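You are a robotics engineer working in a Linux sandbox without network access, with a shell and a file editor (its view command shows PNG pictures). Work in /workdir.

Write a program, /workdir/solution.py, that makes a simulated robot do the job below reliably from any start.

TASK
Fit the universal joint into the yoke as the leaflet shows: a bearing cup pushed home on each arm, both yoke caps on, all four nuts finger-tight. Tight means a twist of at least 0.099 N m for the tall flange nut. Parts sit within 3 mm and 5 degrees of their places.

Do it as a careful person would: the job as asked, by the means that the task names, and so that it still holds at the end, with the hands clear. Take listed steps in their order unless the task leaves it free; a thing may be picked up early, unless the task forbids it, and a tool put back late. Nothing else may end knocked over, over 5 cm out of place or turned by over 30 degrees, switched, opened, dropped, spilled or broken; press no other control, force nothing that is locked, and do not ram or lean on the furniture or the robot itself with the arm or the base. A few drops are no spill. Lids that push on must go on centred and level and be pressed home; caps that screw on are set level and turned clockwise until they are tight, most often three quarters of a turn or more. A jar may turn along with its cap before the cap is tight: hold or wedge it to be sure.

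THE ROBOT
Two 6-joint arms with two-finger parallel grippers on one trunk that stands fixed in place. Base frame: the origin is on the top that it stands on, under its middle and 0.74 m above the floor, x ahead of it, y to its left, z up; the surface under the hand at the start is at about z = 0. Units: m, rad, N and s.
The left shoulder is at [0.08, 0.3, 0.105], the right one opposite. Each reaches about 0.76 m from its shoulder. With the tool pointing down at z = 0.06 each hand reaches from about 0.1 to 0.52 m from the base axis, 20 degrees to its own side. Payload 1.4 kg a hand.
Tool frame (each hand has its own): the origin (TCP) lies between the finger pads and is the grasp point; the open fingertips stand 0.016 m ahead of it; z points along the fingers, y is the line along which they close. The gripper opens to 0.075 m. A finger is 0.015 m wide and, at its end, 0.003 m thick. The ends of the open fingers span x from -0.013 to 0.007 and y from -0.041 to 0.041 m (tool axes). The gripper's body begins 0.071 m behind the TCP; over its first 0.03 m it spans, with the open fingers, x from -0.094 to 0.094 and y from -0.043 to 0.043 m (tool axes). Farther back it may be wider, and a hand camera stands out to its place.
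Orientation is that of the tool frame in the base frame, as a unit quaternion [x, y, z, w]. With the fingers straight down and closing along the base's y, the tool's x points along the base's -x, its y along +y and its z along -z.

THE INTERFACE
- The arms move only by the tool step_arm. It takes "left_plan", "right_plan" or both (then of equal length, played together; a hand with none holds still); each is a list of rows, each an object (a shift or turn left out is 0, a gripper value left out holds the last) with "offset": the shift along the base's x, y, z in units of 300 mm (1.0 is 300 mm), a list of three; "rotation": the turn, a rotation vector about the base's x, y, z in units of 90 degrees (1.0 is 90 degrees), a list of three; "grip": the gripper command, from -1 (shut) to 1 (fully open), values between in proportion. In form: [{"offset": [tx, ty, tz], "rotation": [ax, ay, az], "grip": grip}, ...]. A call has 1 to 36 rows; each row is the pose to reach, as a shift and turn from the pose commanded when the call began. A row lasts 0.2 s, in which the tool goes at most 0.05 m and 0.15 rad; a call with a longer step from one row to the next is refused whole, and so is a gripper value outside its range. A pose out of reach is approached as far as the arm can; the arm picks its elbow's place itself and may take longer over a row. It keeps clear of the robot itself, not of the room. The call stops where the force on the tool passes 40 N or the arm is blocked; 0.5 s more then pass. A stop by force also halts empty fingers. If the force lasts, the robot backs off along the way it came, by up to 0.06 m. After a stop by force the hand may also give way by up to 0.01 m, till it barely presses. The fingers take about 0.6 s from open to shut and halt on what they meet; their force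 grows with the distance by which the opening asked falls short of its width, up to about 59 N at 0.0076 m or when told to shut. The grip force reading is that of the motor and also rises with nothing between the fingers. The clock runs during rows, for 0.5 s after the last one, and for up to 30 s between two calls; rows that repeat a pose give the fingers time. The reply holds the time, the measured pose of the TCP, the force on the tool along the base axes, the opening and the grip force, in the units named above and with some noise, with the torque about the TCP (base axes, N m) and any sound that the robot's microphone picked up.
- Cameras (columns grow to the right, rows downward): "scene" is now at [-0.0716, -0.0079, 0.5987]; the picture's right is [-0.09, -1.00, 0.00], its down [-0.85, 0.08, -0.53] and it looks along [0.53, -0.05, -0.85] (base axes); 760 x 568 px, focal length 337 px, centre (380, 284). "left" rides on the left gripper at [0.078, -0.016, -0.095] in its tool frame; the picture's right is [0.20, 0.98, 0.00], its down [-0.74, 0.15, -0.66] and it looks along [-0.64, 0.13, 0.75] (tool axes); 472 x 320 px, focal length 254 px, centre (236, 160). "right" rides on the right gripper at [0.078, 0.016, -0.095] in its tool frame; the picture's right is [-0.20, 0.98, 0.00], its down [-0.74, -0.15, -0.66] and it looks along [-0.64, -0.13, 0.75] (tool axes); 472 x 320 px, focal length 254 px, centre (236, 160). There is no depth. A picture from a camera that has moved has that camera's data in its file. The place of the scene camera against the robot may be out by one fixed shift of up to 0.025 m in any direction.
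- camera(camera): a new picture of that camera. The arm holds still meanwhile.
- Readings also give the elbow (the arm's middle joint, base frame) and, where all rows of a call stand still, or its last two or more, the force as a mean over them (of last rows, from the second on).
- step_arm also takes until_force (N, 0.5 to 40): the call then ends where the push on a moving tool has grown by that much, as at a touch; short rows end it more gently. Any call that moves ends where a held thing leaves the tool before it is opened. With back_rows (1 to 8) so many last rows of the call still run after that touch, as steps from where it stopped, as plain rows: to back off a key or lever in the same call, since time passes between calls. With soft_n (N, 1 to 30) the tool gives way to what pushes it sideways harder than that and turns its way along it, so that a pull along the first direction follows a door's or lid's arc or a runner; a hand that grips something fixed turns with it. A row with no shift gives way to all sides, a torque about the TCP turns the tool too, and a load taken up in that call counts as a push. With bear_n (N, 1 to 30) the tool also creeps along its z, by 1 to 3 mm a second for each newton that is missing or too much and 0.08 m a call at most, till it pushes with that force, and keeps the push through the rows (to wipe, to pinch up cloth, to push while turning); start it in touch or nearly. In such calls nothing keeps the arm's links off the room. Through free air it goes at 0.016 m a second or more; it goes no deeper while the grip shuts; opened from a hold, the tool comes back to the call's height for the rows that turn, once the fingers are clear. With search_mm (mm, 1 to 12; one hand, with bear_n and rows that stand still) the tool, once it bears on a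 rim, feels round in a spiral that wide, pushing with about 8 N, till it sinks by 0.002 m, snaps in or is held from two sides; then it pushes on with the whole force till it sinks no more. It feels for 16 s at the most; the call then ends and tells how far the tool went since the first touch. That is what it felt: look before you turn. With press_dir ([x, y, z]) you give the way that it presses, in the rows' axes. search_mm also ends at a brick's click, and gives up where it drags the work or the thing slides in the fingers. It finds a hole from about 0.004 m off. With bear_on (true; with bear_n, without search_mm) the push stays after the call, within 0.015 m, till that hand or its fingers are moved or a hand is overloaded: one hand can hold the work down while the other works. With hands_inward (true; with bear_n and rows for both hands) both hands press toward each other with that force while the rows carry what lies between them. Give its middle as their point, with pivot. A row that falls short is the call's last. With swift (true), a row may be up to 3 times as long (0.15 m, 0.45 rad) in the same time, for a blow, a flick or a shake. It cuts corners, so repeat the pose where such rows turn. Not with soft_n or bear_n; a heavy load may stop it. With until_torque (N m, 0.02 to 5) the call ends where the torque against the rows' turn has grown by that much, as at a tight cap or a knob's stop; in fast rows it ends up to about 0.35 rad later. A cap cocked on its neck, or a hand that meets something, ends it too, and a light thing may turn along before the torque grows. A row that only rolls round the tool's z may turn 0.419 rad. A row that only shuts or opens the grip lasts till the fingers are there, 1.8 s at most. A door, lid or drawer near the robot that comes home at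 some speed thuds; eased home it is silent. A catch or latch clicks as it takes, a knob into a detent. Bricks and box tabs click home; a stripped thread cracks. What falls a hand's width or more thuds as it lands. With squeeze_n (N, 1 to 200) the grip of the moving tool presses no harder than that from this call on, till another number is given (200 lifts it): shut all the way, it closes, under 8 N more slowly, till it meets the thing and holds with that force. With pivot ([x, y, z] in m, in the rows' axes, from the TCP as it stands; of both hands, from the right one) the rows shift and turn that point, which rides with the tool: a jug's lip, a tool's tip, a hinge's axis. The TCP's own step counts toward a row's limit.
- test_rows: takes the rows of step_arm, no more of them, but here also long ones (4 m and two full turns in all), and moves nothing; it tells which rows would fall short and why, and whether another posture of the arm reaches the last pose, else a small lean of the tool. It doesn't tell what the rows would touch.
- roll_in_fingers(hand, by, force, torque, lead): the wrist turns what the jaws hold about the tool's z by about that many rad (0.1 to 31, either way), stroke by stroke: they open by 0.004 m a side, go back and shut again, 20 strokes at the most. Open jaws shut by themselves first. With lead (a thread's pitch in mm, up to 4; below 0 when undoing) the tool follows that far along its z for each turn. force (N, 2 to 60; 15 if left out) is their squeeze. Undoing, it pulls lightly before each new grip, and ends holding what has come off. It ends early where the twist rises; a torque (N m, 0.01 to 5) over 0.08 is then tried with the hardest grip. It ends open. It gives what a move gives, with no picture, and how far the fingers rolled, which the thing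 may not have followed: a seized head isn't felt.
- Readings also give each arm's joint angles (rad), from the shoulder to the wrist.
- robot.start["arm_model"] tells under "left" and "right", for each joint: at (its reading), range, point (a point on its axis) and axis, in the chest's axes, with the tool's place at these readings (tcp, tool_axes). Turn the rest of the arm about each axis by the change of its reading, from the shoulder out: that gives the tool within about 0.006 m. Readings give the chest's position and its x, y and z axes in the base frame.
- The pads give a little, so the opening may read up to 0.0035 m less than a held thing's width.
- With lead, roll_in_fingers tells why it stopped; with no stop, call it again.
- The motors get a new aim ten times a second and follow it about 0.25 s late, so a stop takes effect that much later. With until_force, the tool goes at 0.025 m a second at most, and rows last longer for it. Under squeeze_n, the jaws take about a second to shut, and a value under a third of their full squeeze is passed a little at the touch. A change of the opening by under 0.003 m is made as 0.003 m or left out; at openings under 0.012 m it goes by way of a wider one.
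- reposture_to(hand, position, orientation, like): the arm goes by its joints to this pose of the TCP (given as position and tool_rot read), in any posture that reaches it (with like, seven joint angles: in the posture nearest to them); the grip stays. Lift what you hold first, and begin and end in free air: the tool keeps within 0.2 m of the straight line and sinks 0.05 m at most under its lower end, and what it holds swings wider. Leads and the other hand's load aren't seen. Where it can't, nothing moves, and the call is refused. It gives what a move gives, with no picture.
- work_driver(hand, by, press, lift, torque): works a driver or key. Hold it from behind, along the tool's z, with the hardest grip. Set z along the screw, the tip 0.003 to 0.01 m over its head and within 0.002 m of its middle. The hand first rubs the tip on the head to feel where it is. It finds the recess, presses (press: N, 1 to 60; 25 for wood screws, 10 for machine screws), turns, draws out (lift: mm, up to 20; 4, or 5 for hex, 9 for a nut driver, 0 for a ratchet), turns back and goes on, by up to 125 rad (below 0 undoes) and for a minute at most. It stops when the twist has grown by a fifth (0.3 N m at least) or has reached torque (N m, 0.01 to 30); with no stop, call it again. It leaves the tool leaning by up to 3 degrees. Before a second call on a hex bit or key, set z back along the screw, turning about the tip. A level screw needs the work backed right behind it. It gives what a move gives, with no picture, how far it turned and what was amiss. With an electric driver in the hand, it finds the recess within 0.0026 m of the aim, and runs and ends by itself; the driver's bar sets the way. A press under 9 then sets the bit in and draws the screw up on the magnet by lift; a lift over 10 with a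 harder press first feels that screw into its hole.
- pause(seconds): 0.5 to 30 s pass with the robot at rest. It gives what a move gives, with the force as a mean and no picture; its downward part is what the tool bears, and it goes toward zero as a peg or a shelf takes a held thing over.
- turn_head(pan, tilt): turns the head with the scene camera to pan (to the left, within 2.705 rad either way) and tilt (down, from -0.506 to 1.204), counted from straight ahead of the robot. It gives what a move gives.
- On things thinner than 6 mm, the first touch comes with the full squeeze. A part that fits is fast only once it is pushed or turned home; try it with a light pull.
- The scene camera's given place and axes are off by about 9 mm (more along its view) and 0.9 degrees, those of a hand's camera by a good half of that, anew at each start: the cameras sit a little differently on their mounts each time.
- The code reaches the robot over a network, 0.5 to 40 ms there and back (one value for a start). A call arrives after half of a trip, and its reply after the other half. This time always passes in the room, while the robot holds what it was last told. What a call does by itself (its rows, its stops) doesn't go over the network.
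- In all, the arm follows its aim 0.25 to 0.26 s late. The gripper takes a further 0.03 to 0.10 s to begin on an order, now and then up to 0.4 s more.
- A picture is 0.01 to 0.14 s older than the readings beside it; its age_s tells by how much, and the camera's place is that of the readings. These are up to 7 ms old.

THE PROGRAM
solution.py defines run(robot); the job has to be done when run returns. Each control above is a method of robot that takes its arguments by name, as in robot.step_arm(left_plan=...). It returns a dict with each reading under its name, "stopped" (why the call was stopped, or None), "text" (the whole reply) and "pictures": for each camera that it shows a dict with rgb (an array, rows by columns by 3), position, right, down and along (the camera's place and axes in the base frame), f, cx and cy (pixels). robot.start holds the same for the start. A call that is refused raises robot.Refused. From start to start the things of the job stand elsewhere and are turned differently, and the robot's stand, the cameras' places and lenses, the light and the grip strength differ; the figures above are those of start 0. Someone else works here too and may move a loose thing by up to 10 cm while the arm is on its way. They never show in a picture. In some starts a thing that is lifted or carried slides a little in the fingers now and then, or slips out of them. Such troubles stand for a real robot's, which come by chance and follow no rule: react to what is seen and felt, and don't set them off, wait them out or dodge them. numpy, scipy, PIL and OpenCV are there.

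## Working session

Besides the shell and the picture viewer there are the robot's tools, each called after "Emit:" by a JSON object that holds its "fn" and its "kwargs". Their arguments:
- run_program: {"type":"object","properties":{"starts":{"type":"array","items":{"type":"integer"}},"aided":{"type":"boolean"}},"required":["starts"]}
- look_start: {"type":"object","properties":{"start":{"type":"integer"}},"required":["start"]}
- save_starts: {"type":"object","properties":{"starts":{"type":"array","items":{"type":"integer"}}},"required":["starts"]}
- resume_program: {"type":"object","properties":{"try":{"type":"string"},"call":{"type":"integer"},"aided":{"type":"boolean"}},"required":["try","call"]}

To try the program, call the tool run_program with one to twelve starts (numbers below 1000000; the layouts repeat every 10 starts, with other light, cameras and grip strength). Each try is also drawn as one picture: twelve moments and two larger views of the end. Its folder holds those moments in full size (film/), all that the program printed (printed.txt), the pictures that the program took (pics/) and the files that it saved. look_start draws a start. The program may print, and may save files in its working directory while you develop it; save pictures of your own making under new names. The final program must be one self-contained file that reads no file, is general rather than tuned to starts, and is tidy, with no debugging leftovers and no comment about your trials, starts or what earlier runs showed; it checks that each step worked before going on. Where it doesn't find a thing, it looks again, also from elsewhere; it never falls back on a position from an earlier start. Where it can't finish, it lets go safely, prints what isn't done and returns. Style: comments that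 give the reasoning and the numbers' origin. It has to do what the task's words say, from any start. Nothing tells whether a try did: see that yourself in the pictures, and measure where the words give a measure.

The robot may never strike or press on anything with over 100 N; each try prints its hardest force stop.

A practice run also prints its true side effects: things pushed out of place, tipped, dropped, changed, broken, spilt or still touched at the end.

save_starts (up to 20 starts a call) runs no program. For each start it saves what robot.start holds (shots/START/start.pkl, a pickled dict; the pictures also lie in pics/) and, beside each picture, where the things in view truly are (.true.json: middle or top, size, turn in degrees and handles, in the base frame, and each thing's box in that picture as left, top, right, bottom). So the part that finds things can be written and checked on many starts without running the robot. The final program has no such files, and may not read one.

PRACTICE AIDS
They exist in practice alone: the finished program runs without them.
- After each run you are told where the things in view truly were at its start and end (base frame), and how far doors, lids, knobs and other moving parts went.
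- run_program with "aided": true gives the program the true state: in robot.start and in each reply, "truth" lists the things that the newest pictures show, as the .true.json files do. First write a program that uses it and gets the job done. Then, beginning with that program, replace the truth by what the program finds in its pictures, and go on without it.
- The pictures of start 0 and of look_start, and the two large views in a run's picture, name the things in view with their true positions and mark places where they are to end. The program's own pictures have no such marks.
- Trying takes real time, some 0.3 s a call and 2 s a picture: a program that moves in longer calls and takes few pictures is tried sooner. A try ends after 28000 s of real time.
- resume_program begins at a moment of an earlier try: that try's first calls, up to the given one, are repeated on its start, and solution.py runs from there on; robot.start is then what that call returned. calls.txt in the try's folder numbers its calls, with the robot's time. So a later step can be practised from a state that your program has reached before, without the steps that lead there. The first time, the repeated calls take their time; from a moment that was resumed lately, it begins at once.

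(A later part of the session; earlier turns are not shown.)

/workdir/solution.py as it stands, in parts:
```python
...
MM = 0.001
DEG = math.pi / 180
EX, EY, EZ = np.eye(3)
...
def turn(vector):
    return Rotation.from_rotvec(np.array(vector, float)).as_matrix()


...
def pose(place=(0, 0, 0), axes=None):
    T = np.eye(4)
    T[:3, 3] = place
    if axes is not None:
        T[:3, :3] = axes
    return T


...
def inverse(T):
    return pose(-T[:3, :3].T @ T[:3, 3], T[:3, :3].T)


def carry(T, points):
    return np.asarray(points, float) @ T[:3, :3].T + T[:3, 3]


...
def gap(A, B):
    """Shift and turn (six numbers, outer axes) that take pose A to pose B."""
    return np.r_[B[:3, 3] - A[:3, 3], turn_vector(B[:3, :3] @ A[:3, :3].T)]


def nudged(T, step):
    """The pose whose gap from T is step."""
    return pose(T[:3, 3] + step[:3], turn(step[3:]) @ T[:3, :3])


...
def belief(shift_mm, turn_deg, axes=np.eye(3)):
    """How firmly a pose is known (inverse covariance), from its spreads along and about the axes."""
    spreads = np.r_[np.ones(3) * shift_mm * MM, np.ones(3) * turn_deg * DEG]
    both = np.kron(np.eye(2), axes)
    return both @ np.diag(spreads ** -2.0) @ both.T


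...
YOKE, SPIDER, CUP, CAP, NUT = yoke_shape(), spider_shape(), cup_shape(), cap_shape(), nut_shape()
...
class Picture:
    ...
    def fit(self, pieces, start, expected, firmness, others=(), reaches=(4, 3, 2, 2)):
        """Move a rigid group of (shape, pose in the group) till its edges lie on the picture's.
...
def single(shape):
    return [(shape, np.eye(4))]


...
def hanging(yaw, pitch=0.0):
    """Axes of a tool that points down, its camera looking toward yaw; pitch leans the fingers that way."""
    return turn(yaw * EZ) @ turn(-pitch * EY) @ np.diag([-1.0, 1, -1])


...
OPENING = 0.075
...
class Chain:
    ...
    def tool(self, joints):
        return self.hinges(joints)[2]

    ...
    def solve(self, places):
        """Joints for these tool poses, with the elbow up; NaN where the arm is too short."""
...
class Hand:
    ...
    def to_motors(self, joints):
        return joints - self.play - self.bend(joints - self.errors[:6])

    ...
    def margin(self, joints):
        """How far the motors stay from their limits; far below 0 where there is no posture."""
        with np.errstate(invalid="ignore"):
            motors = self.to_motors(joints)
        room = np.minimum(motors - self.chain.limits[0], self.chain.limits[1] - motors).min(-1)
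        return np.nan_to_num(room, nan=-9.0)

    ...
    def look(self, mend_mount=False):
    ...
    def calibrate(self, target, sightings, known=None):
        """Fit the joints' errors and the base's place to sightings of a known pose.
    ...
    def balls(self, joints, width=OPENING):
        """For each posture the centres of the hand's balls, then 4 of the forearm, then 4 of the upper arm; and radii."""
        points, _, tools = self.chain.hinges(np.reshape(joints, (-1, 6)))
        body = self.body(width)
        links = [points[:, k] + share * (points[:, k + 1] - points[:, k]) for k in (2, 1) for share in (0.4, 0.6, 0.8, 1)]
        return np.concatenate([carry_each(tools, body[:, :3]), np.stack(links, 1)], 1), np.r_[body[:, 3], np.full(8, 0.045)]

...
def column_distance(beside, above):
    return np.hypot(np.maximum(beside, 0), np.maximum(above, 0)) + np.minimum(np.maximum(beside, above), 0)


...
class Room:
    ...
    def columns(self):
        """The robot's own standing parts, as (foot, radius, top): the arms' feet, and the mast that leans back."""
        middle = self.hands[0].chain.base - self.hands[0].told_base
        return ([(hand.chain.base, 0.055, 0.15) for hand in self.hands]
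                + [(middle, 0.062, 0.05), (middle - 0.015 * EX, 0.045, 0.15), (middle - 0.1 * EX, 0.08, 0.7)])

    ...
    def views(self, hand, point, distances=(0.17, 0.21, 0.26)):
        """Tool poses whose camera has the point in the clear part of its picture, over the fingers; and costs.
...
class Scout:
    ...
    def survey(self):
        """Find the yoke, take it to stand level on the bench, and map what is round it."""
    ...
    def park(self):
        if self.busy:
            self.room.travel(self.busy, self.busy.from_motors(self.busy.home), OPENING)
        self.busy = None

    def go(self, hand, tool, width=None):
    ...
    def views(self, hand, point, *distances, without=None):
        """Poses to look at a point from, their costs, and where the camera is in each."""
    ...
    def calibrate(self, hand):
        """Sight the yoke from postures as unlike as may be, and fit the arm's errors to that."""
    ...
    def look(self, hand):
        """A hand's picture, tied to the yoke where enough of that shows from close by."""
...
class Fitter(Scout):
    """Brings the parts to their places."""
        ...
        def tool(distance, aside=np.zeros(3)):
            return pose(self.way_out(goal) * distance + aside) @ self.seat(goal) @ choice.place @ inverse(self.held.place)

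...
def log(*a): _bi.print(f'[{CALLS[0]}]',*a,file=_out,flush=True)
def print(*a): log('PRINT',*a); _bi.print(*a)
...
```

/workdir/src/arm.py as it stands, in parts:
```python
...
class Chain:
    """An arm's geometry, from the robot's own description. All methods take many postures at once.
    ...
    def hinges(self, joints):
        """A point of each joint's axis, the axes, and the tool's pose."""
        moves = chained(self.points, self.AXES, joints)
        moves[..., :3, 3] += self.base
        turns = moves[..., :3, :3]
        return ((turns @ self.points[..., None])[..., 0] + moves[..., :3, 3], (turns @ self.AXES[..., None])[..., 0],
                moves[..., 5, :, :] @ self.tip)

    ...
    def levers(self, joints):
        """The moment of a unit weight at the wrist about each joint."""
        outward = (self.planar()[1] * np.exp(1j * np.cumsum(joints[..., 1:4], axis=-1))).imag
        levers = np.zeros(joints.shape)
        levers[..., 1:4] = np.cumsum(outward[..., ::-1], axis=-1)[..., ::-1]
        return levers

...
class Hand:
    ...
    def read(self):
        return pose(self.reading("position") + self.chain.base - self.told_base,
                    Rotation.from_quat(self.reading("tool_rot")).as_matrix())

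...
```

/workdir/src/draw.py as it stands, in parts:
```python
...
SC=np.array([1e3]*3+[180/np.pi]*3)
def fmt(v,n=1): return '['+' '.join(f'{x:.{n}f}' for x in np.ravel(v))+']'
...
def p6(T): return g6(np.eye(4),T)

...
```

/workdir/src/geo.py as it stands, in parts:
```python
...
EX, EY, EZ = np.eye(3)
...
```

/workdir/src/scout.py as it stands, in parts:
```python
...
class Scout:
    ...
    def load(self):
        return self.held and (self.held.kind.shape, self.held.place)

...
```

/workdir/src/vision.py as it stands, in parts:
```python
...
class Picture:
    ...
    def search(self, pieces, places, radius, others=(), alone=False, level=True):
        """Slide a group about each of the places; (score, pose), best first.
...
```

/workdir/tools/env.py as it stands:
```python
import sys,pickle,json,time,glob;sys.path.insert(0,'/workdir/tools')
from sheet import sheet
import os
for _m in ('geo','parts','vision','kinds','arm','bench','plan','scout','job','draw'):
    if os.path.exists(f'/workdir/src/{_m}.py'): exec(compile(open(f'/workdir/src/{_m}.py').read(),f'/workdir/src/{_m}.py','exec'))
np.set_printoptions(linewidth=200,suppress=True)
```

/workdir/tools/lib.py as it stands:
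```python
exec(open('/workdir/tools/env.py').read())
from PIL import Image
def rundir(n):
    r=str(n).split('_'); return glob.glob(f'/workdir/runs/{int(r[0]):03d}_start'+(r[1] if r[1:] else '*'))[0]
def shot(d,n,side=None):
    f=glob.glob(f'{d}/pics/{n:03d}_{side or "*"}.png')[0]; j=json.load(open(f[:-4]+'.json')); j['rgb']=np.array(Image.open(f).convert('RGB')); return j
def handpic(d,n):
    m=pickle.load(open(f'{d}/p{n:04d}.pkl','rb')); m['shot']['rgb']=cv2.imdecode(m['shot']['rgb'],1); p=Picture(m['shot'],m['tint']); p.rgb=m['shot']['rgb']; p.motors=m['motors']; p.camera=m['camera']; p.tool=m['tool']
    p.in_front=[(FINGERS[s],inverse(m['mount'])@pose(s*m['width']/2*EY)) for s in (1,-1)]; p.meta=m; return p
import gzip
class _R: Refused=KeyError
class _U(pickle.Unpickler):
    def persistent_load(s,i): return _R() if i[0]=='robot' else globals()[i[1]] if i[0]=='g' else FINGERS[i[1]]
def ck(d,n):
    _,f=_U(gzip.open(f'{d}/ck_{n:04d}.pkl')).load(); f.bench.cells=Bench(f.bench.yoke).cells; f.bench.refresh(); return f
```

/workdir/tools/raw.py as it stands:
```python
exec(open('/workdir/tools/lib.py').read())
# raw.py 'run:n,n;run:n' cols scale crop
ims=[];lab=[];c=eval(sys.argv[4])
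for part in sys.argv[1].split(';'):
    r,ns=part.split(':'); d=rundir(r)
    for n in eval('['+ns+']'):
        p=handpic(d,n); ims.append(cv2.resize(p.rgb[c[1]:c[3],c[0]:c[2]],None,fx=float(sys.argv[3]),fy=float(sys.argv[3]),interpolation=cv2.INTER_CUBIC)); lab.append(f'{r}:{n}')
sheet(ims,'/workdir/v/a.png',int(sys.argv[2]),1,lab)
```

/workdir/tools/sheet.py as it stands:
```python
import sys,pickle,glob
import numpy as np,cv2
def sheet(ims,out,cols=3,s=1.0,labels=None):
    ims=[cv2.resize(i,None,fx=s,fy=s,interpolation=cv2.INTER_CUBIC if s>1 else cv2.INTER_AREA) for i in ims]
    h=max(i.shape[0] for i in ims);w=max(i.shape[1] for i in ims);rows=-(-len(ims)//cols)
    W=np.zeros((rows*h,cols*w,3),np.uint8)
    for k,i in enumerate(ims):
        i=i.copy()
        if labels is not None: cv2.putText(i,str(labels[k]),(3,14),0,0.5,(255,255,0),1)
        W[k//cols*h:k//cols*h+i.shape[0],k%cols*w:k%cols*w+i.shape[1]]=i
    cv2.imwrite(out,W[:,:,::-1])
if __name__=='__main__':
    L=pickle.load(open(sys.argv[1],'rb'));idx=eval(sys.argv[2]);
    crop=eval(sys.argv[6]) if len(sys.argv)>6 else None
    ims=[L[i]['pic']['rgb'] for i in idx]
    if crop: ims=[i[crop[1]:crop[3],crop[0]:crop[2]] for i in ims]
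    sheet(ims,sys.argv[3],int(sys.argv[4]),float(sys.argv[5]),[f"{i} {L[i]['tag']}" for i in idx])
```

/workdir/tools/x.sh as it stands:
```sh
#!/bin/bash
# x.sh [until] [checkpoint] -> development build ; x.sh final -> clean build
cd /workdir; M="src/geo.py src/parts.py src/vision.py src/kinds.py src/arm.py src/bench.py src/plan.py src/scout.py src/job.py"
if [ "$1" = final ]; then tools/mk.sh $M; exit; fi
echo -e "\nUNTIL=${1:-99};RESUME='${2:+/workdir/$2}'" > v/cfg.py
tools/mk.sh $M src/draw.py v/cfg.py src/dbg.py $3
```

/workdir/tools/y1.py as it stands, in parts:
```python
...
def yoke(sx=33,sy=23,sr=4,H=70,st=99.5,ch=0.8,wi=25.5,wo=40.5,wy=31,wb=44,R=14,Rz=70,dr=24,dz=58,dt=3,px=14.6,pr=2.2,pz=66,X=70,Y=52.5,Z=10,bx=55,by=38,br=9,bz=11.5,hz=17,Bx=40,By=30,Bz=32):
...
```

```bash
cd /workdir && cat > v/e_play.py <<'EOF'

def own(room,hand,joints):
    centres,radii=hand.balls(joints,OPENING); out=[]
    for foot,radius,top in room.columns():
        count=-4 if foot is hand.chain.base else None
        o=centres[:,:count]-foot
        out.append((column_distance(np.hypot(o[...,0],o[...,1])-radius,o[...,2]-top)-radii[:count]).min(1))
    other=room.hands[hand is room.hands[0]]
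    (theirs,),tr=other.balls(other.joints)
    out.append((np.linalg.norm(centres[:,:-8,None]-centres[:,None,-4:],axis=-1)-radii[:-8,None]-0.035).min((1,2)))
    out.append((np.linalg.norm(centres[:,:,None]-theirs,axis=-1)-radii[:,None]-tr-0.05).min((1,2)))
    return np.array(out).T
def run(robot):
  try:
    f=Fitter(robot); f.survey(); h=f.hands[0]; f.calibrate(h); yoke=f.bench.yoke
    rng=np.random.default_rng(1); data=[]
    tools,costs,_=f.views(h,carry(yoke,0.05*EZ),(0.17,))
    f.go(h,tools[costs.argmin()],OPENING); q0=h.joints; h.aim=h.motors
    for k in range(70):
        if k%2==0: step=rng.normal(size=6)*np.r_[np.full(3,1.6*MM),np.full(3,0.4*DEG)]*rng.choice([0.5,1,2]); 
        else: step=step+rng.normal(size=6)*np.r_[np.full(3,0.8*MM),np.full(3,0.2*DEG)]
        q=h.chain.solve(nudged(h.chain.tool(q0),step))
        h.run([q,q],pressing=True)
        p=h.look(); m=p.fit(single(YOKE),yoke,yoke,belief(5,2),reaches=(8,6,4,3,2,2))
        data.append(dict(aim=h.aim,motors=h.motors,tool=yoke@inverse(m.place)@p.tool,share=m.share,seen=inverse(p.camera)@m.place))
    _pk.dump(dict(data=data,errors=h.errors,mount=h.mount,yoke=yoke,chain=h.chain.__dict__),open('play.pkl','wb'))
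    rows=[]
    for hand in f.hands:
        n=0
        while n<170:
            T=pose((rng.uniform(-0.1,0.45),rng.uniform(-0.45,0.45),rng.uniform(0.01,0.14)),hanging(rng.uniform(-3.14,3.14),rng.uniform(-0.9,0.9))@turn(rng.normal()*0.2*EX))
            q=hand.chain.solve(T)
            if hand.margin(q)<0.05: continue
            c=own(f.room,hand,q)[0]
            if not -0.035<c.min()<0.012: continue
            if c.argmin()==6 and rng.random()<0.6: continue
            path=hand.joints+(q-hand.joints)*(1-np.linspace(1,0,37)[1:,None]**1.7)
            here=hand.chain.tool(hand.motors)
            plan=[{"offset":(s[:3]/0.3).tolist(),"rotation":(s[3:]/(math.pi/2)).tolist(),"grip":1.0} for s in (gap(here,t) for t in hand.chain.tool(hand.to_motors(path)))]
            try: r=robot.test_rows(**{hand.side+'_plan':plan})
            except robot.Refused as e: log('refused',e); n+=1; continue
            n+=1; rows.append(dict(side=hand.side,motors=hand.to_motors(path),joints=path,own=own(f.room,hand,path),text=r['text']))
            if n<4: log(r['text'])
        if hand is h: f.park()
    _pk.dump(dict(rows=rows,mounts=[x.mount for x in f.hands],chains=[x.chain.__dict__ for x in f.hands],stand=[x.motors for x in f.hands]),open('own.pkl','wb'))
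  except Exception: print(_tb.format_exc())
EOF
tools/x.sh 5 "" v/e_play.py; tail -3 solution.py
```

```text
        if hand is h: f.park()
    _pk.dump(dict(rows=rows,mounts=[x.mount for x in f.hands],chains=[x.chain.__dict__ for x in f.hands],stand=[x.motors for x in f.hands]),open('own.pkl','wb'))
  except Exception: print(_tb.format_exc())
```

Emit:
{"fn": "run_program", "kwargs": {"starts": [9,4], "aided": true}}

```text
start 9: the program ran to its end; ended at 144 s after 500 calls; force stops 0; side effects: none; picture: runs/032_start9/film.png
truly, at the start (base frame, m): new joint spider middle [0.357, -0.038, 0.012], turned 80.0 degrees; bearing cup middle [0.305, -0.289, 0.022], turned -86.0 degrees; bearing cup middle [0.309, -0.345, 0.022], turned -86.0 degrees; bearing cup middle [0.314, -0.401, 0.022], turned -86.0 degrees; yoke cap middle [0.409, 0.051, 0.01], turned 40.0 degrees; yoke cap middle [0.182, 0.176, 0.01], turned 135.0 degrees; tall flange nut middle [0.199, -0.201, 0.007], turned -51.0 degrees; tall flange nut middle [0.132, -0.164, 0.007], turned 67.0 degrees; tall flange nut middle [0.352, -0.221, 0.007], turned -88.0 degrees; joint parts board middle [0.28, -0.376, 0.008], turned -86.0 degrees; universal joint leaflet middle [0.589, -0.161, 0.133], turned -83.0 degrees; scrap tray middle [0.275, -0.61, 0.015], turned -90.0 degrees
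truly, at the end (base frame, m): new joint spider middle [0.357, -0.038, 0.012], turned 80.0 degrees; bearing cup middle [0.305, -0.289, 0.022], turned -86.0 degrees; bearing cup middle [0.309, -0.345, 0.022], turned -86.0 degrees; bearing cup middle [0.314, -0.401, 0.022], turned -86.0 degrees; yoke cap middle [0.409, 0.051, 0.01], turned 40.0 degrees; yoke cap middle [0.182, 0.176, 0.01], turned 135.0 degrees; tall flange nut middle [0.199, -0.201, 0.007], turned -51.0 degrees; tall flange nut middle [0.155, -0.44, 0.007], turned 170.0 degrees; tall flange nut middle [0.132, -0.164, 0.007], turned 67.0 degrees; tall flange nut middle [0.352, -0.221, 0.007], turned -88.0 degrees; joint parts board middle [0.28, -0.376, 0.008], turned -86.0 degrees; universal joint leaflet middle [0.589, -0.161, 0.133], turned -83.0 degrees; scrap tray middle [0.275, -0.61, 0.015], turned -90.0 degrees

start 4: the program ran to its end; ended at 137 s after 498 calls; force stops 0; side effects: none; picture: runs/032_start4/film.png
truly, at the start (base frame, m): new joint spider middle [0.175, 0.176, 0.012], turned -137.0 degrees; bearing cup middle [0.263, -0.201, 0.022], turned -90.0 degrees; bearing cup middle [0.263, -0.257, 0.022], turned -90.0 degrees; bearing cup middle [0.263, -0.313, 0.022], turned -90.0 degrees; bearing cup middle [0.262, -0.369, 0.022], turned -90.0 degrees; yoke cap middle [0.222, 0.08, 0.01], turned 173.0 degrees; yoke cap middle [0.413, 0.262, 0.01], turned -24.0 degrees; tall flange nut middle [0.142, -0.447, 0.007], turned -141.0 degrees; tall flange nut middle [0.365, -0.203, 0.007], turned 70.0 degrees; tall flange nut middle [0.389, -0.002, 0.007], turned 126.0 degrees; tall flange nut middle [0.161, -0.052, 0.007], turned 172.0 degrees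; joint parts board middle [0.231, -0.285, 0.008], turned -90.0 degrees; universal joint leaflet middle [0.535, -0.06, 0.133], turned -90.0 degrees; scrap tray middle [0.275, -0.51, 0.015], turned -90.0 degrees; brown float middle [0.325, -0.64, 0.01], turned -90.0 degrees; new float middle [0.235, -0.64, 0.01], turned -90.0 degrees
truly, at the end (base frame, m): new joint spider middle [0.175, 0.176, 0.012], turned -137.0 degrees; bearing cup middle [0.263, -0.201, 0.022], turned -90.0 degrees; bearing cup middle [0.263, -0.257, 0.022], turned -90.0 degrees; bearing cup middle [0.263, -0.313, 0.022], turned -90.0 degrees; bearing cup middle [0.262, -0.369, 0.022], turned -90.0 degrees; yoke cap middle [0.222, 0.08, 0.01], turned 173.0 degrees; yoke cap middle [0.413, 0.262, 0.01], turned -24.0 degrees; tall flange nut middle [0.142, -0.447, 0.007], turned -141.0 degrees; tall flange nut middle [0.365, -0.203, 0.007], turned 70.0 degrees; tall flange nut middle [0.389, -0.002, 0.007], turned 126.0 degrees; tall flange nut middle [0.161, -0.052, 0.007], turned 172.0 degrees; joint parts board middle [0.231, -0.285, 0.008], turned -90.0 degrees; scrap tray middle [0.275, -0.51, 0.015], turned -90.0 degrees; universal joint leaflet middle [0.535, -0.06, 0.133], turned -90.0 degrees; brown float middle [0.325, -0.64, 0.01], turned -90.0 degrees; new float middle [0.235, -0.64, 0.01], turned -90.0 degrees
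```

```bash
cd /workdir && cat > tools/t17.py <<'EOF'
exec(open('/workdir/tools/lib.py').read())
import re,collections
for r in ('32_9','32_4'):
    d=rundir(r); P=pickle.load(open(d+'/play.pkl','rb')); ch=Chain.__new__(Chain); ch.__dict__.update(P['chain'])
    D=P['data']; aim=np.array([x['aim'] for x in D]); mot=np.array([x['motors'] for x in D]); tool=np.array([x['tool'] for x in D])
    print(r,'share',min(x['share'] for x in D),'q',fmt(mot[0]/DEG,0))
    def play(u,b):
        y=np.zeros_like(u); y[0]=u[0]
        for k in range(1,len(u)): y[k]=np.clip(y[k-1],u[k]-b,u[k]+b)
        return y
    best=[]
    for j in range(6):
        sc=[(np.std((mot[:,j]-play(aim[:,j],b*DEG))[3:])/DEG,b) for b in np.arange(0,0.8,0.01)]
        print(' joint',j,'aim sd',fmt(np.std(aim[:,j])/DEG,2),'raw',fmt(sc[0][0],3),'best',fmt(min(sc),3)); best.append(min(sc)[1]*DEG)
    e=P['errors']
    def tl(q): return ch.tool(q+e[:6]+e[6:]*ch.levers(q))
    def res(q):
        g=np.array([gap(a,b) for a,b in zip(tl(q),tool)])[3:]; return g-g.mean(0)
    print(' aim->motors raw',fmt(np.std([gap(a,b) for a,b in zip(ch.tool(aim),ch.tool(mot))],0)*SC,2),' model',fmt(np.std([gap(a,b) for a,b in zip(ch.tool(play(aim,np.array(best))),ch.tool(mot))][3:],0)*SC,2))
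    print(' motors->seen raw',fmt(res(mot).std(0)*SC,2))
    f=least_squares(lambda b:(res(play(mot,np.abs(b)*DEG))*SC*[1,1,1,2,2,2]).ravel(),np.full(6,0.1),diff_step=0.05)
    print(' backlash half',fmt(np.abs(f.x),2),fmt(res(play(mot,np.abs(f.x)*DEG)).std(0)*SC,2))
    print(' aim->seen raw',fmt(res(aim).std(0)*SC,2),' model',fmt(res(play(aim,np.array(best)+np.abs(f.x)*DEG)).std(0)*SC,2))
EOF
python3 tools/t17.py; grep -v "^\[[0-9]*\]       fit" runs/032_start9/log.txt | tail -14 | cut -c1-600
```

```text
32_9 share 0.8646129950815428 q [54 -2 113 63 18 -29]
 joint 0 aim sd [0.40] raw [0.122] best [0.115 0.040]
 joint 1 aim sd [0.70] raw [0.193] best [0.153 0.130]
 joint 2 aim sd [0.79] raw [0.186] best [0.159 0.110]
 joint 3 aim sd [0.74] raw [0.192] best [0.146 0.160]
 joint 4 aim sd [0.41] raw [0.251] best [0.120 0.240]
 joint 5 aim sd [0.58] raw [0.228] best [0.160 0.220]
 aim->motors raw [0.65 0.56 0.48 0.18 0.24 0.20]  model [0.48 0.47 0.43 0.13 0.12 0.14]
 motors->seen raw [0.41 0.47 0.14 0.05 0.05 0.13]
 backlash half [0.13 0.02 0.01 0.01 0.00 0.02] [0.17 0.16 0.13 0.05 0.05 0.06]
 aim->seen raw [0.71 0.74 0.52 0.18 0.25 0.22]  model [0.45 0.56 0.42 0.11 0.12 0.14]
32_4 share 0.9003576903423608 q [65 16 92 67 18 -15]
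 joint 0 aim sd [0.31] raw [0.118] best [0.112 0.050]
 joint 1 aim sd [0.71] raw [0.206] best [0.175 0.110]
 joint 2 aim sd [0.99] raw [0.271] best [0.268 0.040]
 joint 3 aim sd [0.88] raw [0.254] best [0.216 0.180]
 joint 4 aim sd [0.39] raw [0.243] best [0.116 0.250]
 joint 5 aim sd [0.54] raw [0.272] best [0.154 0.270]
 aim->motors raw [0.69 0.96 0.73 0.22 0.24 0.27]  model [0.59 0.70 0.62 0.16 0.11 0.13]
 motors->seen raw [0.59 0.44 0.17 0.06 0.06 0.13]
 backlash half [0.14 0.02 0.00 0.01 0.03 0.02] [0.19 0.16 0.13 0.05 0.05 0.06]
 aim->seen raw [0.90 1.07 0.81 0.26 0.24 0.28]  model [0.56 0.69 0.63 0.16 0.11 0.14]
[14]    travel ->  (0.1s) right miss[-0.7 1.4 -0.6 0.3 -0.3 -0.1] q=[55 -19 114 73 22 110]
[15]    calibrate -> [0.8 0.9 1.0 0.7 0.4] (0.1s) 
[17]    travel ->  (0.1s) right miss[0.2 -0.9 1.0 0.2 0.1 -0.3] q=[63 -3 111 72 25 -40]
[18]    calibrate -> [0.8 0.9 1.3 0.9 0.3 0.7] (0.1s) 
[18] < calibrate errors [0.2 -1.1 1.0 -3.5 0.6 0.6 0.0 2.9 -2.8 -1.5 -0.0 0.0] base [-34.9 -12.6 0.0] true [-19.9 -11.8 0.0] mount [-2.6 -1.0 -0.1 0.2 0.4 -0.2] 0.96
[19]    travel ->  (0.1s) right miss[-0.2 0.2 0.5 -0.5 -0.2 0.5] q=[54 -2 114 59 18 -28]
[159] right hand would fall short: row 28, 29, 30, 31, 32, 33, 34, 35, 36 (row 28: the arm would meet the robot's body; short by 0.006 m and 0.035 rad; no clear posture reaches the last pose from here)
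[159] right hand would fall short: row 25, 26, 27, 28, 29, 30, 31, 32, 33, 34, 35, 36 (row 25: the arm would meet the other arm; short by 0.003 m and 0.0 rad; no clear posture reaches the last pose from here)
[159] every row is in reach
[159] > park t=120.2 real=168
[160]    travel ->  (0.5s) right miss[-1.7 -0.5 -0.4 -0.0 -0.4 0.6] q=[0 24 74 78 0 0]
[160] left hand would fall short: row 32, 33, 34, 35, 36 (row 32: the arm would meet the robot's body; short by 0.004 m and 0.017 rad; no clear posture reaches the last pose from here; it does with the tool turned by [-0.07, 0.244, -0.035] rad about the base axes)
[160] left hand would fall short: row 32, 33, 34, 35, 36 (row 32: the arm would meet the robot's body; short by 0.005 m and 0.017 rad; no clear posture reaches the last pose from here)
[160] every row is in reach
```

```bash
cd /workdir && cat > tools/t18.py <<'EOF'
exec(open('/workdir/tools/lib.py').read())
import re,collections
rec=[]
for r in ('32_9','32_4'):
    P=pickle.load(open(rundir(r)+'/own.pkl','rb'))
    for x in P['rows']:
        m=re.search(r'\(row (\d+): ([^;]*);',x['text'])
        k=int(m[1])-1 if m else 36; why=m[2] if m else 'ok'
        rec.append((r,x,k,why))
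print(collections.Counter(w for *_,w in rec))
names=['footR','footL','mast0','mast1','mast2','upper','other']
if __name__=='__main__':
  for why in set(w for *_,w in rec)-{'ok'}:
    print('==',why)
    by=collections.defaultdict(list)
    for r,x,k,w in rec:
        if w==why:
            c=x['own'][k]; j=c.argmin() if 'other' not in why else 6
            if 'body' in why: j=c[:6].argmin()
            n=names[j]
            if j<2: n='ownfoot' if (j==0)==(x['side']=='right') else 'otherfoot'
            by[n].append(c[j]*1e3)
    for n,v in by.items(): print(n,len(v),fmt(np.percentile(v,[0,10,50,75,90,100]),0))
  ok=np.concatenate([x['own'][:k] for r,x,k,w in rec]); print('ok mins',fmt(ok.min(0)*1e3,0))
EOF
python3 tools/t18.py
```

```text
Counter({"the arm would meet the robot's body": 492, 'ok': 155, 'the arm would meet the other arm': 22, 'joint 6 at its end (1 is at the shoulder)': 8, 'joint 4, 6 at its end (1 is at the shoulder)': 2, 'joint 4 at its end (1 is at the shoulder)': 1})
== the arm would meet the robot's body
mast2 49 [-33 -16 0 7 16 40]
ownfoot 236 [-17 -8 4 12 20 57]
mast1 140 [-34 -24 -8 4 10 38]
otherfoot 18 [-5 0 20 23 33 42]
upper 35 [-11 -5 4 10 22 30]
mast0 14 [-13 -3 3 9 17 27]
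== joint 4, 6 at its end (1 is at the shoulder)
ownfoot 2 [11 12 14 16 17 17]
== joint 4 at its end (1 is at the shoulder)
mast2 1 [9 9 9 9 9 9]
== joint 6 at its end (1 is at the shoulder)
mast1 2 [12 12 15 16 17 18]
ownfoot 5 [51 56 71 71 73 74]
other 1 [41 41 41 41 41 41]
== the arm would meet the other arm
other 22 [-47 -37 -14 -8 1 31]
ok mins [-19 -14 -17 -32 -31 -7 -49]
```

```bash
cd /workdir && cat > tools/t19.py <<'EOF'
__name__='x'
exec(open('/workdir/tools/t18.py').read())
# boundary (0), free (+) samples as hinge points and tool poses, from the motors' readings, in the told frame
B=[];F=[]
chains={}
for r in ('32_9','32_4'):
    P=pickle.load(open(rundir(r)+'/own.pkl','rb'))
    for side,c,m,st in zip(('right','left'),P['chains'],P['mounts'],P['stand']):
        ch=Chain.__new__(Chain); ch.__dict__.update(c); ch.base=np.array([0.06,0.3*(1 if side=='left' else -1),0])*0+ch.base
        chains[r,side]=(ch,m,st)
    mid=(chains[r,'right'][0].base+chains[r,'left'][0].base)/2; print(r,chains[r,'right'][0].base,chains[r,'left'][0].base)
    for s in ('right','left'): chains[r,s][0].base=chains[r,s][0].base-mid+[0.06,0,0]
for r,x,k,why in rec:
    ch,m,st=chains[r,x['side']]; s=1 if x['side']=='left' else -1
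    if 'body' in why and k>0: B.append((ch,s,(x['motors'][k]+x['motors'][k-1])/2))
    for j in range(max(0,k-12),k-1,3): F.append((ch,s,x['motors'][j]))
def pack(L):
    H=[ch.hinges(q) for ch,s,q in L]; s=np.array([e[1] for e in L])
    return np.array([h[0] for h in H]),np.array([h[2] for h in H]),s
B,F=pack(B),pack(F); print(len(B[0]),len(F[0]), B[0][0].round(3), chains['32_9','right'][0].points.round(3), chains['32_9','right'][0].tip[:3,3])
pickle.dump((B,F),open('v/own.pkl','wb'))
EOF
python3 tools/t19.py
```

```text
Counter({"the arm would meet the robot's body": 492, 'ok': 155, 'the arm would meet the other arm': 22, 'joint 6 at its end (1 is at the shoulder)': 8, 'joint 4, 6 at its end (1 is at the shoulder)': 2, 'joint 4 at its end (1 is at the shoulder)': 1})
32_9 [ 0.02523062 -0.31260508  0.        ] [0.02523062 0.28739492 0.        ]
32_4 [ 0.06285485 -0.28957107  0.        ] [0.06285485 0.31042893 0.        ]
492 2698 [[ 0.06  -0.3    0.064]
 [ 0.064 -0.28   0.105]
 [ 0.09  -0.166  0.342]
 [ 0.144  0.072  0.279]
 [ 0.139  0.05   0.209]
 [ 0.139  0.05   0.209]] [[ 0.     0.     0.064]
 [ 0.02   0.     0.105]
 [ 0.02   0.     0.369]
 [-0.04   0.     0.614]
 [-0.04   0.     0.688]
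 [-0.04   0.     0.688]] [0.00394225 0.         0.85429128]
```

```bash
cd /workdir && cat > tools/t20.py <<'EOF'
exec(open('/workdir/tools/env.py').read())
B,F=pickle.load(open('v/own.pkl','rb'))
F=tuple(a[::2] for a in F)
def seg(p,a,b):
    d=b-a; t=np.clip(((p-a)*d).sum(-1)/((d*d).sum(-1)+1e-9),0,1); return np.linalg.norm(p-a-t[...,None]*d,axis=-1)
# hand balls x,y,z,r (mm); y is multiplied by the side for the camera
x0=dict(tip=[0,30,0,15],mid=[-25,30,-35,25],bodyA=[-80,25,-70,22],bodyB=[0,25,-70,22],w1=[-44,0,-110,38],w2=[-44,0,-170,38],w3=[-44,0,-220,38],cam=[80,16,-100,28],stalk=[30,5,-115,20],
        fore=[45],foot=[0,0,60,55],sh=[60],upper=[35,0.0],mast=[0,0,-15,150,45],mast2=[-100,0,-100,700,80],base=[0,30,62])
keys=list(x0); sizes=[len(x0[k]) for k in keys]
def un(x): return {k:v*MM for k,v in zip(keys,np.split(np.array(x,float),np.cumsum(sizes)[:-1]))}
def dists(x,D,names=False):
    p=un(x); pts,tool,s=D; L=[];R=[];N=[]
    for k in keys[:9]:
        v=p[k]
        for y in ((1,-1) if k in keys[:4] else (1,)):
            loc=np.c_[np.full(len(s),v[0]),(y*np.ones(len(s)) if k in keys[:4] else -s)*v[1],np.full(len(s),v[2])]
            L.append((tool[:,:3,:3]@loc[...,None])[...,0]+tool[:,:3,3]);R.append(v[3]);N.append(k)
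    nh=len(L)
    for t in (0.3,0.55,0.8,1): L.append(pts[:,2]+t*(pts[:,3]-pts[:,2]));R.append(p['fore'][0]);N.append('fore')
    L=np.stack(L,1);R=np.array(R); out=[];O=[]
    f=p['foot']
    for sg,n in ((1,'own'),(-1,'other')):
        a=np.c_[np.full(len(s),0.06+f[0]),sg*s*0.3,np.full(len(s),f[1])][:,None]; out.append(seg(L,a,a+[0,0,1]*(f[2]-f[1])[None])-f[3]-R);O.append(n)
    out.append(np.linalg.norm(L-pts[:,1,None],axis=-1)-p['sh'][0]-R);O.append('sh')
    u=seg(L,pts[:,1,None],pts[:,2,None])-p['upper'][0]-R; u[:,nh:]=1; out.append(u);O.append('upper')
    for n in ('mast','mast2'):
        m=p[n]; out.append(seg(L,np.array([m[0],0,m[1]]),np.array([m[2],0,m[3]]))-m[4]-R);O.append(n)
    b=p['base']; out.append(column_distance(np.hypot(L[...,0]-b[0],L[...,1])-b[2],L[...,2]-b[1])-R);O.append('base')
    out=np.stack(out,1).reshape(len(s),-1)
    return (out,[(o,n) for o in O for n in N]) if names else out
X0=np.concatenate([x0[k] for k in keys]).astype(float)
def smin(d,t): return -t*np.log(np.exp(-np.clip(d,-.1,.1)/t).sum(1))
x=X0
for t in (0.004,0.002,0.001):
    def res(x): return np.r_[smin(dists(x,B),t)*1e3,np.minimum(smin(dists(x,F),t),0)*1e3,(x-X0)*0.15]
    x=least_squares(res,x,loss='soft_l1',f_scale=4,max_nfev=25,diff_step=None,x_scale=10).x
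    d=dists(x,B).min(1)*1e3; print(fmt(np.percentile(d,[0,2,10,50,90,98,100])),fmt(np.percentile(dists(x,F).min(1)*1e3,[0,1,5])),flush=True)
for k,v in un(x).items(): print(k,fmt(v*1e3,0))
d,N=dists(x,B,True); print(collections.Counter(N[k] for k in d.argmin(1)) if (collections:=__import__('collections')) else 0)
for i in np.argsort(-d.min(1))[:12]: print(fmt(d[i].min()*1e3),N[d[i].argmin()],p6(B[1][i]),B[2][i])
EOF
time python3 tools/t20.py
```

```text
[-16.3 -9.5 -6.0 1.3 10.9 24.7 39.6] [-21.4 -3.8 3.7]
[-16.9 -12.1 -6.1 0.6 9.1 25.4 33.9] [-28.4 -2.8 3.4]
[-17.2 -12.1 -6.6 0.5 8.9 25.1 33.0] [-29.3 -2.8 3.3]
tip [-11 31 -9 16]
mid [-6 49 -59 9]
bodyA [-74 47 -61 14]
bodyB [27 104 0 -38]
w1 [-12 -68 -156 30]
w2 [-81 2 -128 25]
w3 [-37 -36 -222 32]
cam [85 16 -103 10]
stalk [68 20 -116 16]
fore [58]
foot [-18 0 33 91]
sh [52]
upper [44 -0]
mast [4 84 -42 168 34]
mast2 [-86 0 -98 700 60]
base [8 54 51]
Counter({('mast', 'bodyA'): 63, ('upper', 'cam'): 61, ('sh', 'cam'): 45, ('own', 'bodyB'): 42, ('sh', 'bodyA'): 30, ('sh', 'mid'): 28, ('mast', 'tip'): 27, ('own', 'tip'): 25, ('base', 'tip'): 25, ('sh', 'tip'): 23, ('mast', 'cam'): 20, ('mast2', 'fore'): 20, ('other', 'tip'): 9, ('other', 'bodyB'): 8, ('mast', 'w2'): 8, ('own', 'bodyA'): 7, ('sh', 'stalk'): 7, ('base', 'bodyA'): 7, ('mast', 'mid'): 7, ('upper', 'w1'): 4, ('upper', 'stalk'): 3, ('mast2', 'cam'): 2, ('own', 'cam'): 2, ('other', 'bodyA'): 2, ('base', 'stalk'): 2, ('mast', 'stalk'): 2, ('sh', 'bodyB'): 2, ('mast2', 'bodyA'): 1, ('mast2', 'w3'): 1, ('base', 'cam'): 1, ('mast', 'w1'): 1, ('base', 'mid'): 1, ('other', 'stalk'): 1, ('sh', 'w1'): 1, ('mast2', 'stalk'): 1, ('mast', 'w3'): 1, ('base', 'bodyB'): 1, ('own', 'mid'): 1})
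[33.0] ('own', 'tip') [53.0 -161.0 48.0 -74.3 154.2 -18.5] -1
[30.2] ('other', 'tip') [71.1 139.8 30.1 31.0 -174.5 -30.2] -1
[27.6] ('own', 'tip') [90.5 167.3 38.9 -33.3 -147.9 -10.8] 1
[27.5] ('other', 'tip') [67.1 -146.2 68.3 173.1 26.7 -15.1] 1
[27.3] ('mast', 'bodyA') [16.0 -159.4 60.3 -91.5 153.1 -1.5] -1
[27.2] ('other', 'bodyA') [118.1 168.7 49.9 -110.6 107.1 14.5] -1
[27.2] ('other', 'tip') [44.4 -152.7 47.3 139.3 97.2 -55.2] 1
[27.1] ('other', 'bodyA') [69.0 -131.4 32.8 -171.2 -33.4 40.1] 1
[25.6] ('sh', 'bodyB') [208.6 -364.9 88.1 -134.1 -113.4 -13.0] -1
[25.2] ('upper', 'cam') [45.1 426.1 50.2 95.0 -128.7 45.0] 1
[25.1] ('other', 'stalk') [243.3 190.7 13.0 -4.3 143.9 5.5] -1
[24.7] ('other', 'tip') [119.4 175.9 79.2 -85.1 114.5 15.2] -1
real	1m35.227s
user	1m26.630s
sys	0m6.042s
```

```bash
cd /workdir && python3 - <<'EOF'
s=open('tools/t20.py').read()
s=s.replace("foot=[0,0,60,55]","foot=[0,30,70,55]").replace("a=np.c_[np.full(len(s),0.06+f[0]),sg*s*0.3,np.full(len(s),f[1])][:,None]; out.append(seg(L,a,a+[0,0,1]*(f[2]-f[1])[None])-f[3]-R)","a=np.c_[np.full(len(s),0.06+f[0]),sg*s*0.3,np.full(len(s),f[1])][:,None]; out.append(seg(L,a-EY*f[2],a+EY*f[2])-f[3]-R)")
s=s.replace("(x-X0)*0.15","(x-X0)*0.25")
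open('tools/t20.py','w').write(s)
EOF
time python3 tools/t20.py
```

```text
[-12.1 -7.8 -4.4 0.8 6.0 16.3 43.9] [-4.5 -0.3 6.2]
[-13.4 -8.2 -4.7 0.2 5.4 15.8 43.3] [-4.9 -0.8 5.8]
[-13.6 -8.3 -4.8 -0.0 5.3 15.7 43.2] [-5.1 -0.9 5.7]
tip [-2 38 3 8]
mid [-25 31 -27 21]
bodyA [-75 47 -64 18]
bodyB [-4 47 -56 14]
w1 [-42 -4 -108 32]
w2 [-43 -2 -171 36]
w3 [-40 -29 -222 36]
cam [85 17 -101 13]
stalk [39 10 -121 14]
fore [65]
foot [6 42 76 38]
sh [49]
upper [38 -0]
mast [6 82 -35 162 28]
mast2 [-111 -0 -132 700 79]
base [0 52 54]
Counter({('mast', 'bodyA'): 63, ('own', 'tip'): 61, ('sh', 'bodyB'): 51, ('upper', 'cam'): 50, ('sh', 'cam'): 49, ('sh', 'bodyA'): 31, ('mast', 'cam'): 22, ('base', 'tip'): 21, ('mast2', 'fore'): 20, ('mast', 'tip'): 17, ('sh', 'tip'): 17, ('other', 'tip'): 15, ('mast', 'mid'): 10, ('mast', 'bodyB'): 8, ('base', 'bodyA'): 7, ('own', 'mid'): 6, ('sh', 'mid'): 5, ('other', 'mid'): 5, ('own', 'bodyA'): 5, ('mast2', 'bodyA'): 4, ('other', 'bodyB'): 3, ('mast2', 'cam'): 3, ('sh', 'stalk'): 3, ('base', 'mid'): 2, ('base', 'cam'): 2, ('own', 'cam'): 2, ('mast', 'fore'): 2, ('own', 'bodyB'): 2, ('base', 'bodyB'): 2, ('mast2', 'w3'): 1, ('other', 'cam'): 1, ('mast', 'w3'): 1, ('sh', 'w1'): 1})
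[43.2] ('sh', 'bodyB') [208.6 -364.9 88.1 -134.1 -113.4 -13.0] -1
[32.8] ('sh', 'bodyA') [235.9 -239.1 74.6 -120.1 -110.4 -49.7] -1
[26.8] ('sh', 'tip') [10.3 173.7 95.6 -169.1 -1.3 29.3] 1
[25.4] ('mast2', 'bodyA') [-0.9 156.7 71.1 -175.1 1.2 26.1] 1
[24.2] ('sh', 'bodyB') [-37.5 397.0 36.9 161.4 1.2 -25.7] 1
[23.2] ('sh', 'cam') [70.6 -467.8 44.5 136.6 114.3 -0.9] -1
[18.2] ('base', 'bodyA') [52.1 145.6 34.8 -151.6 -81.9 -5.6] 1
[18.2] ('sh', 'cam') [-49.0 341.8 124.2 159.2 -1.2 -49.2] 1
[18.1] ('mast2', 'bodyA') [-9.5 163.9 74.8 -167.0 -1.2 25.8] 1
[15.8] ('upper', 'cam') [44.7 -153.4 64.6 144.8 -96.5 9.4] -1
[15.7] ('upper', 'cam') [21.3 -450.9 52.9 -126.1 -111.5 6.4] -1
[15.3] ('own', 'bodyA') [-100.7 -346.6 73.5 -60.8 -129.4 -3.4] -1
real	1m22.424s
user	1m16.214s
sys	0m5.120s
```

```bash
cd /workdir && grep -h "identify\|relocate" runs/031_start4/log.txt | head -5 | cut -c1-200; python3 tools/raw.py '31_4:84,92,170,270,272,352;31_9:52,54,56' 3 3 '(150,90,320,260)'
```

```text
[18]    identify  [175.3 186.8 8.0] -> spider[169.7 187.7 12.0 0.0 0.0 44.2] truth [8 -1 0] y-137.0 t0 (1.3s) 
[20]    relocate -> [170.1 185.3 12.5 0.2 0.2 44.2] (0.2s) truth [7 2 -0] y-137.0 t0
[22]    relocate -> [169.8 185.7 12.9 0.1 -0.0 44.0] (0.2s) truth [8 1 -1] y-137.0 t0
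[24]    relocate -> [169.6 185.6 12.8 0.0 0.1 43.8] (0.2s) truth [8 1 -1] y-137.0 t0
[26]    relocate -> [170.2 185.7 13.1 -0.2 -0.0 43.7] (0.2s) truth [7 1 -1] y-137.0 t0
```

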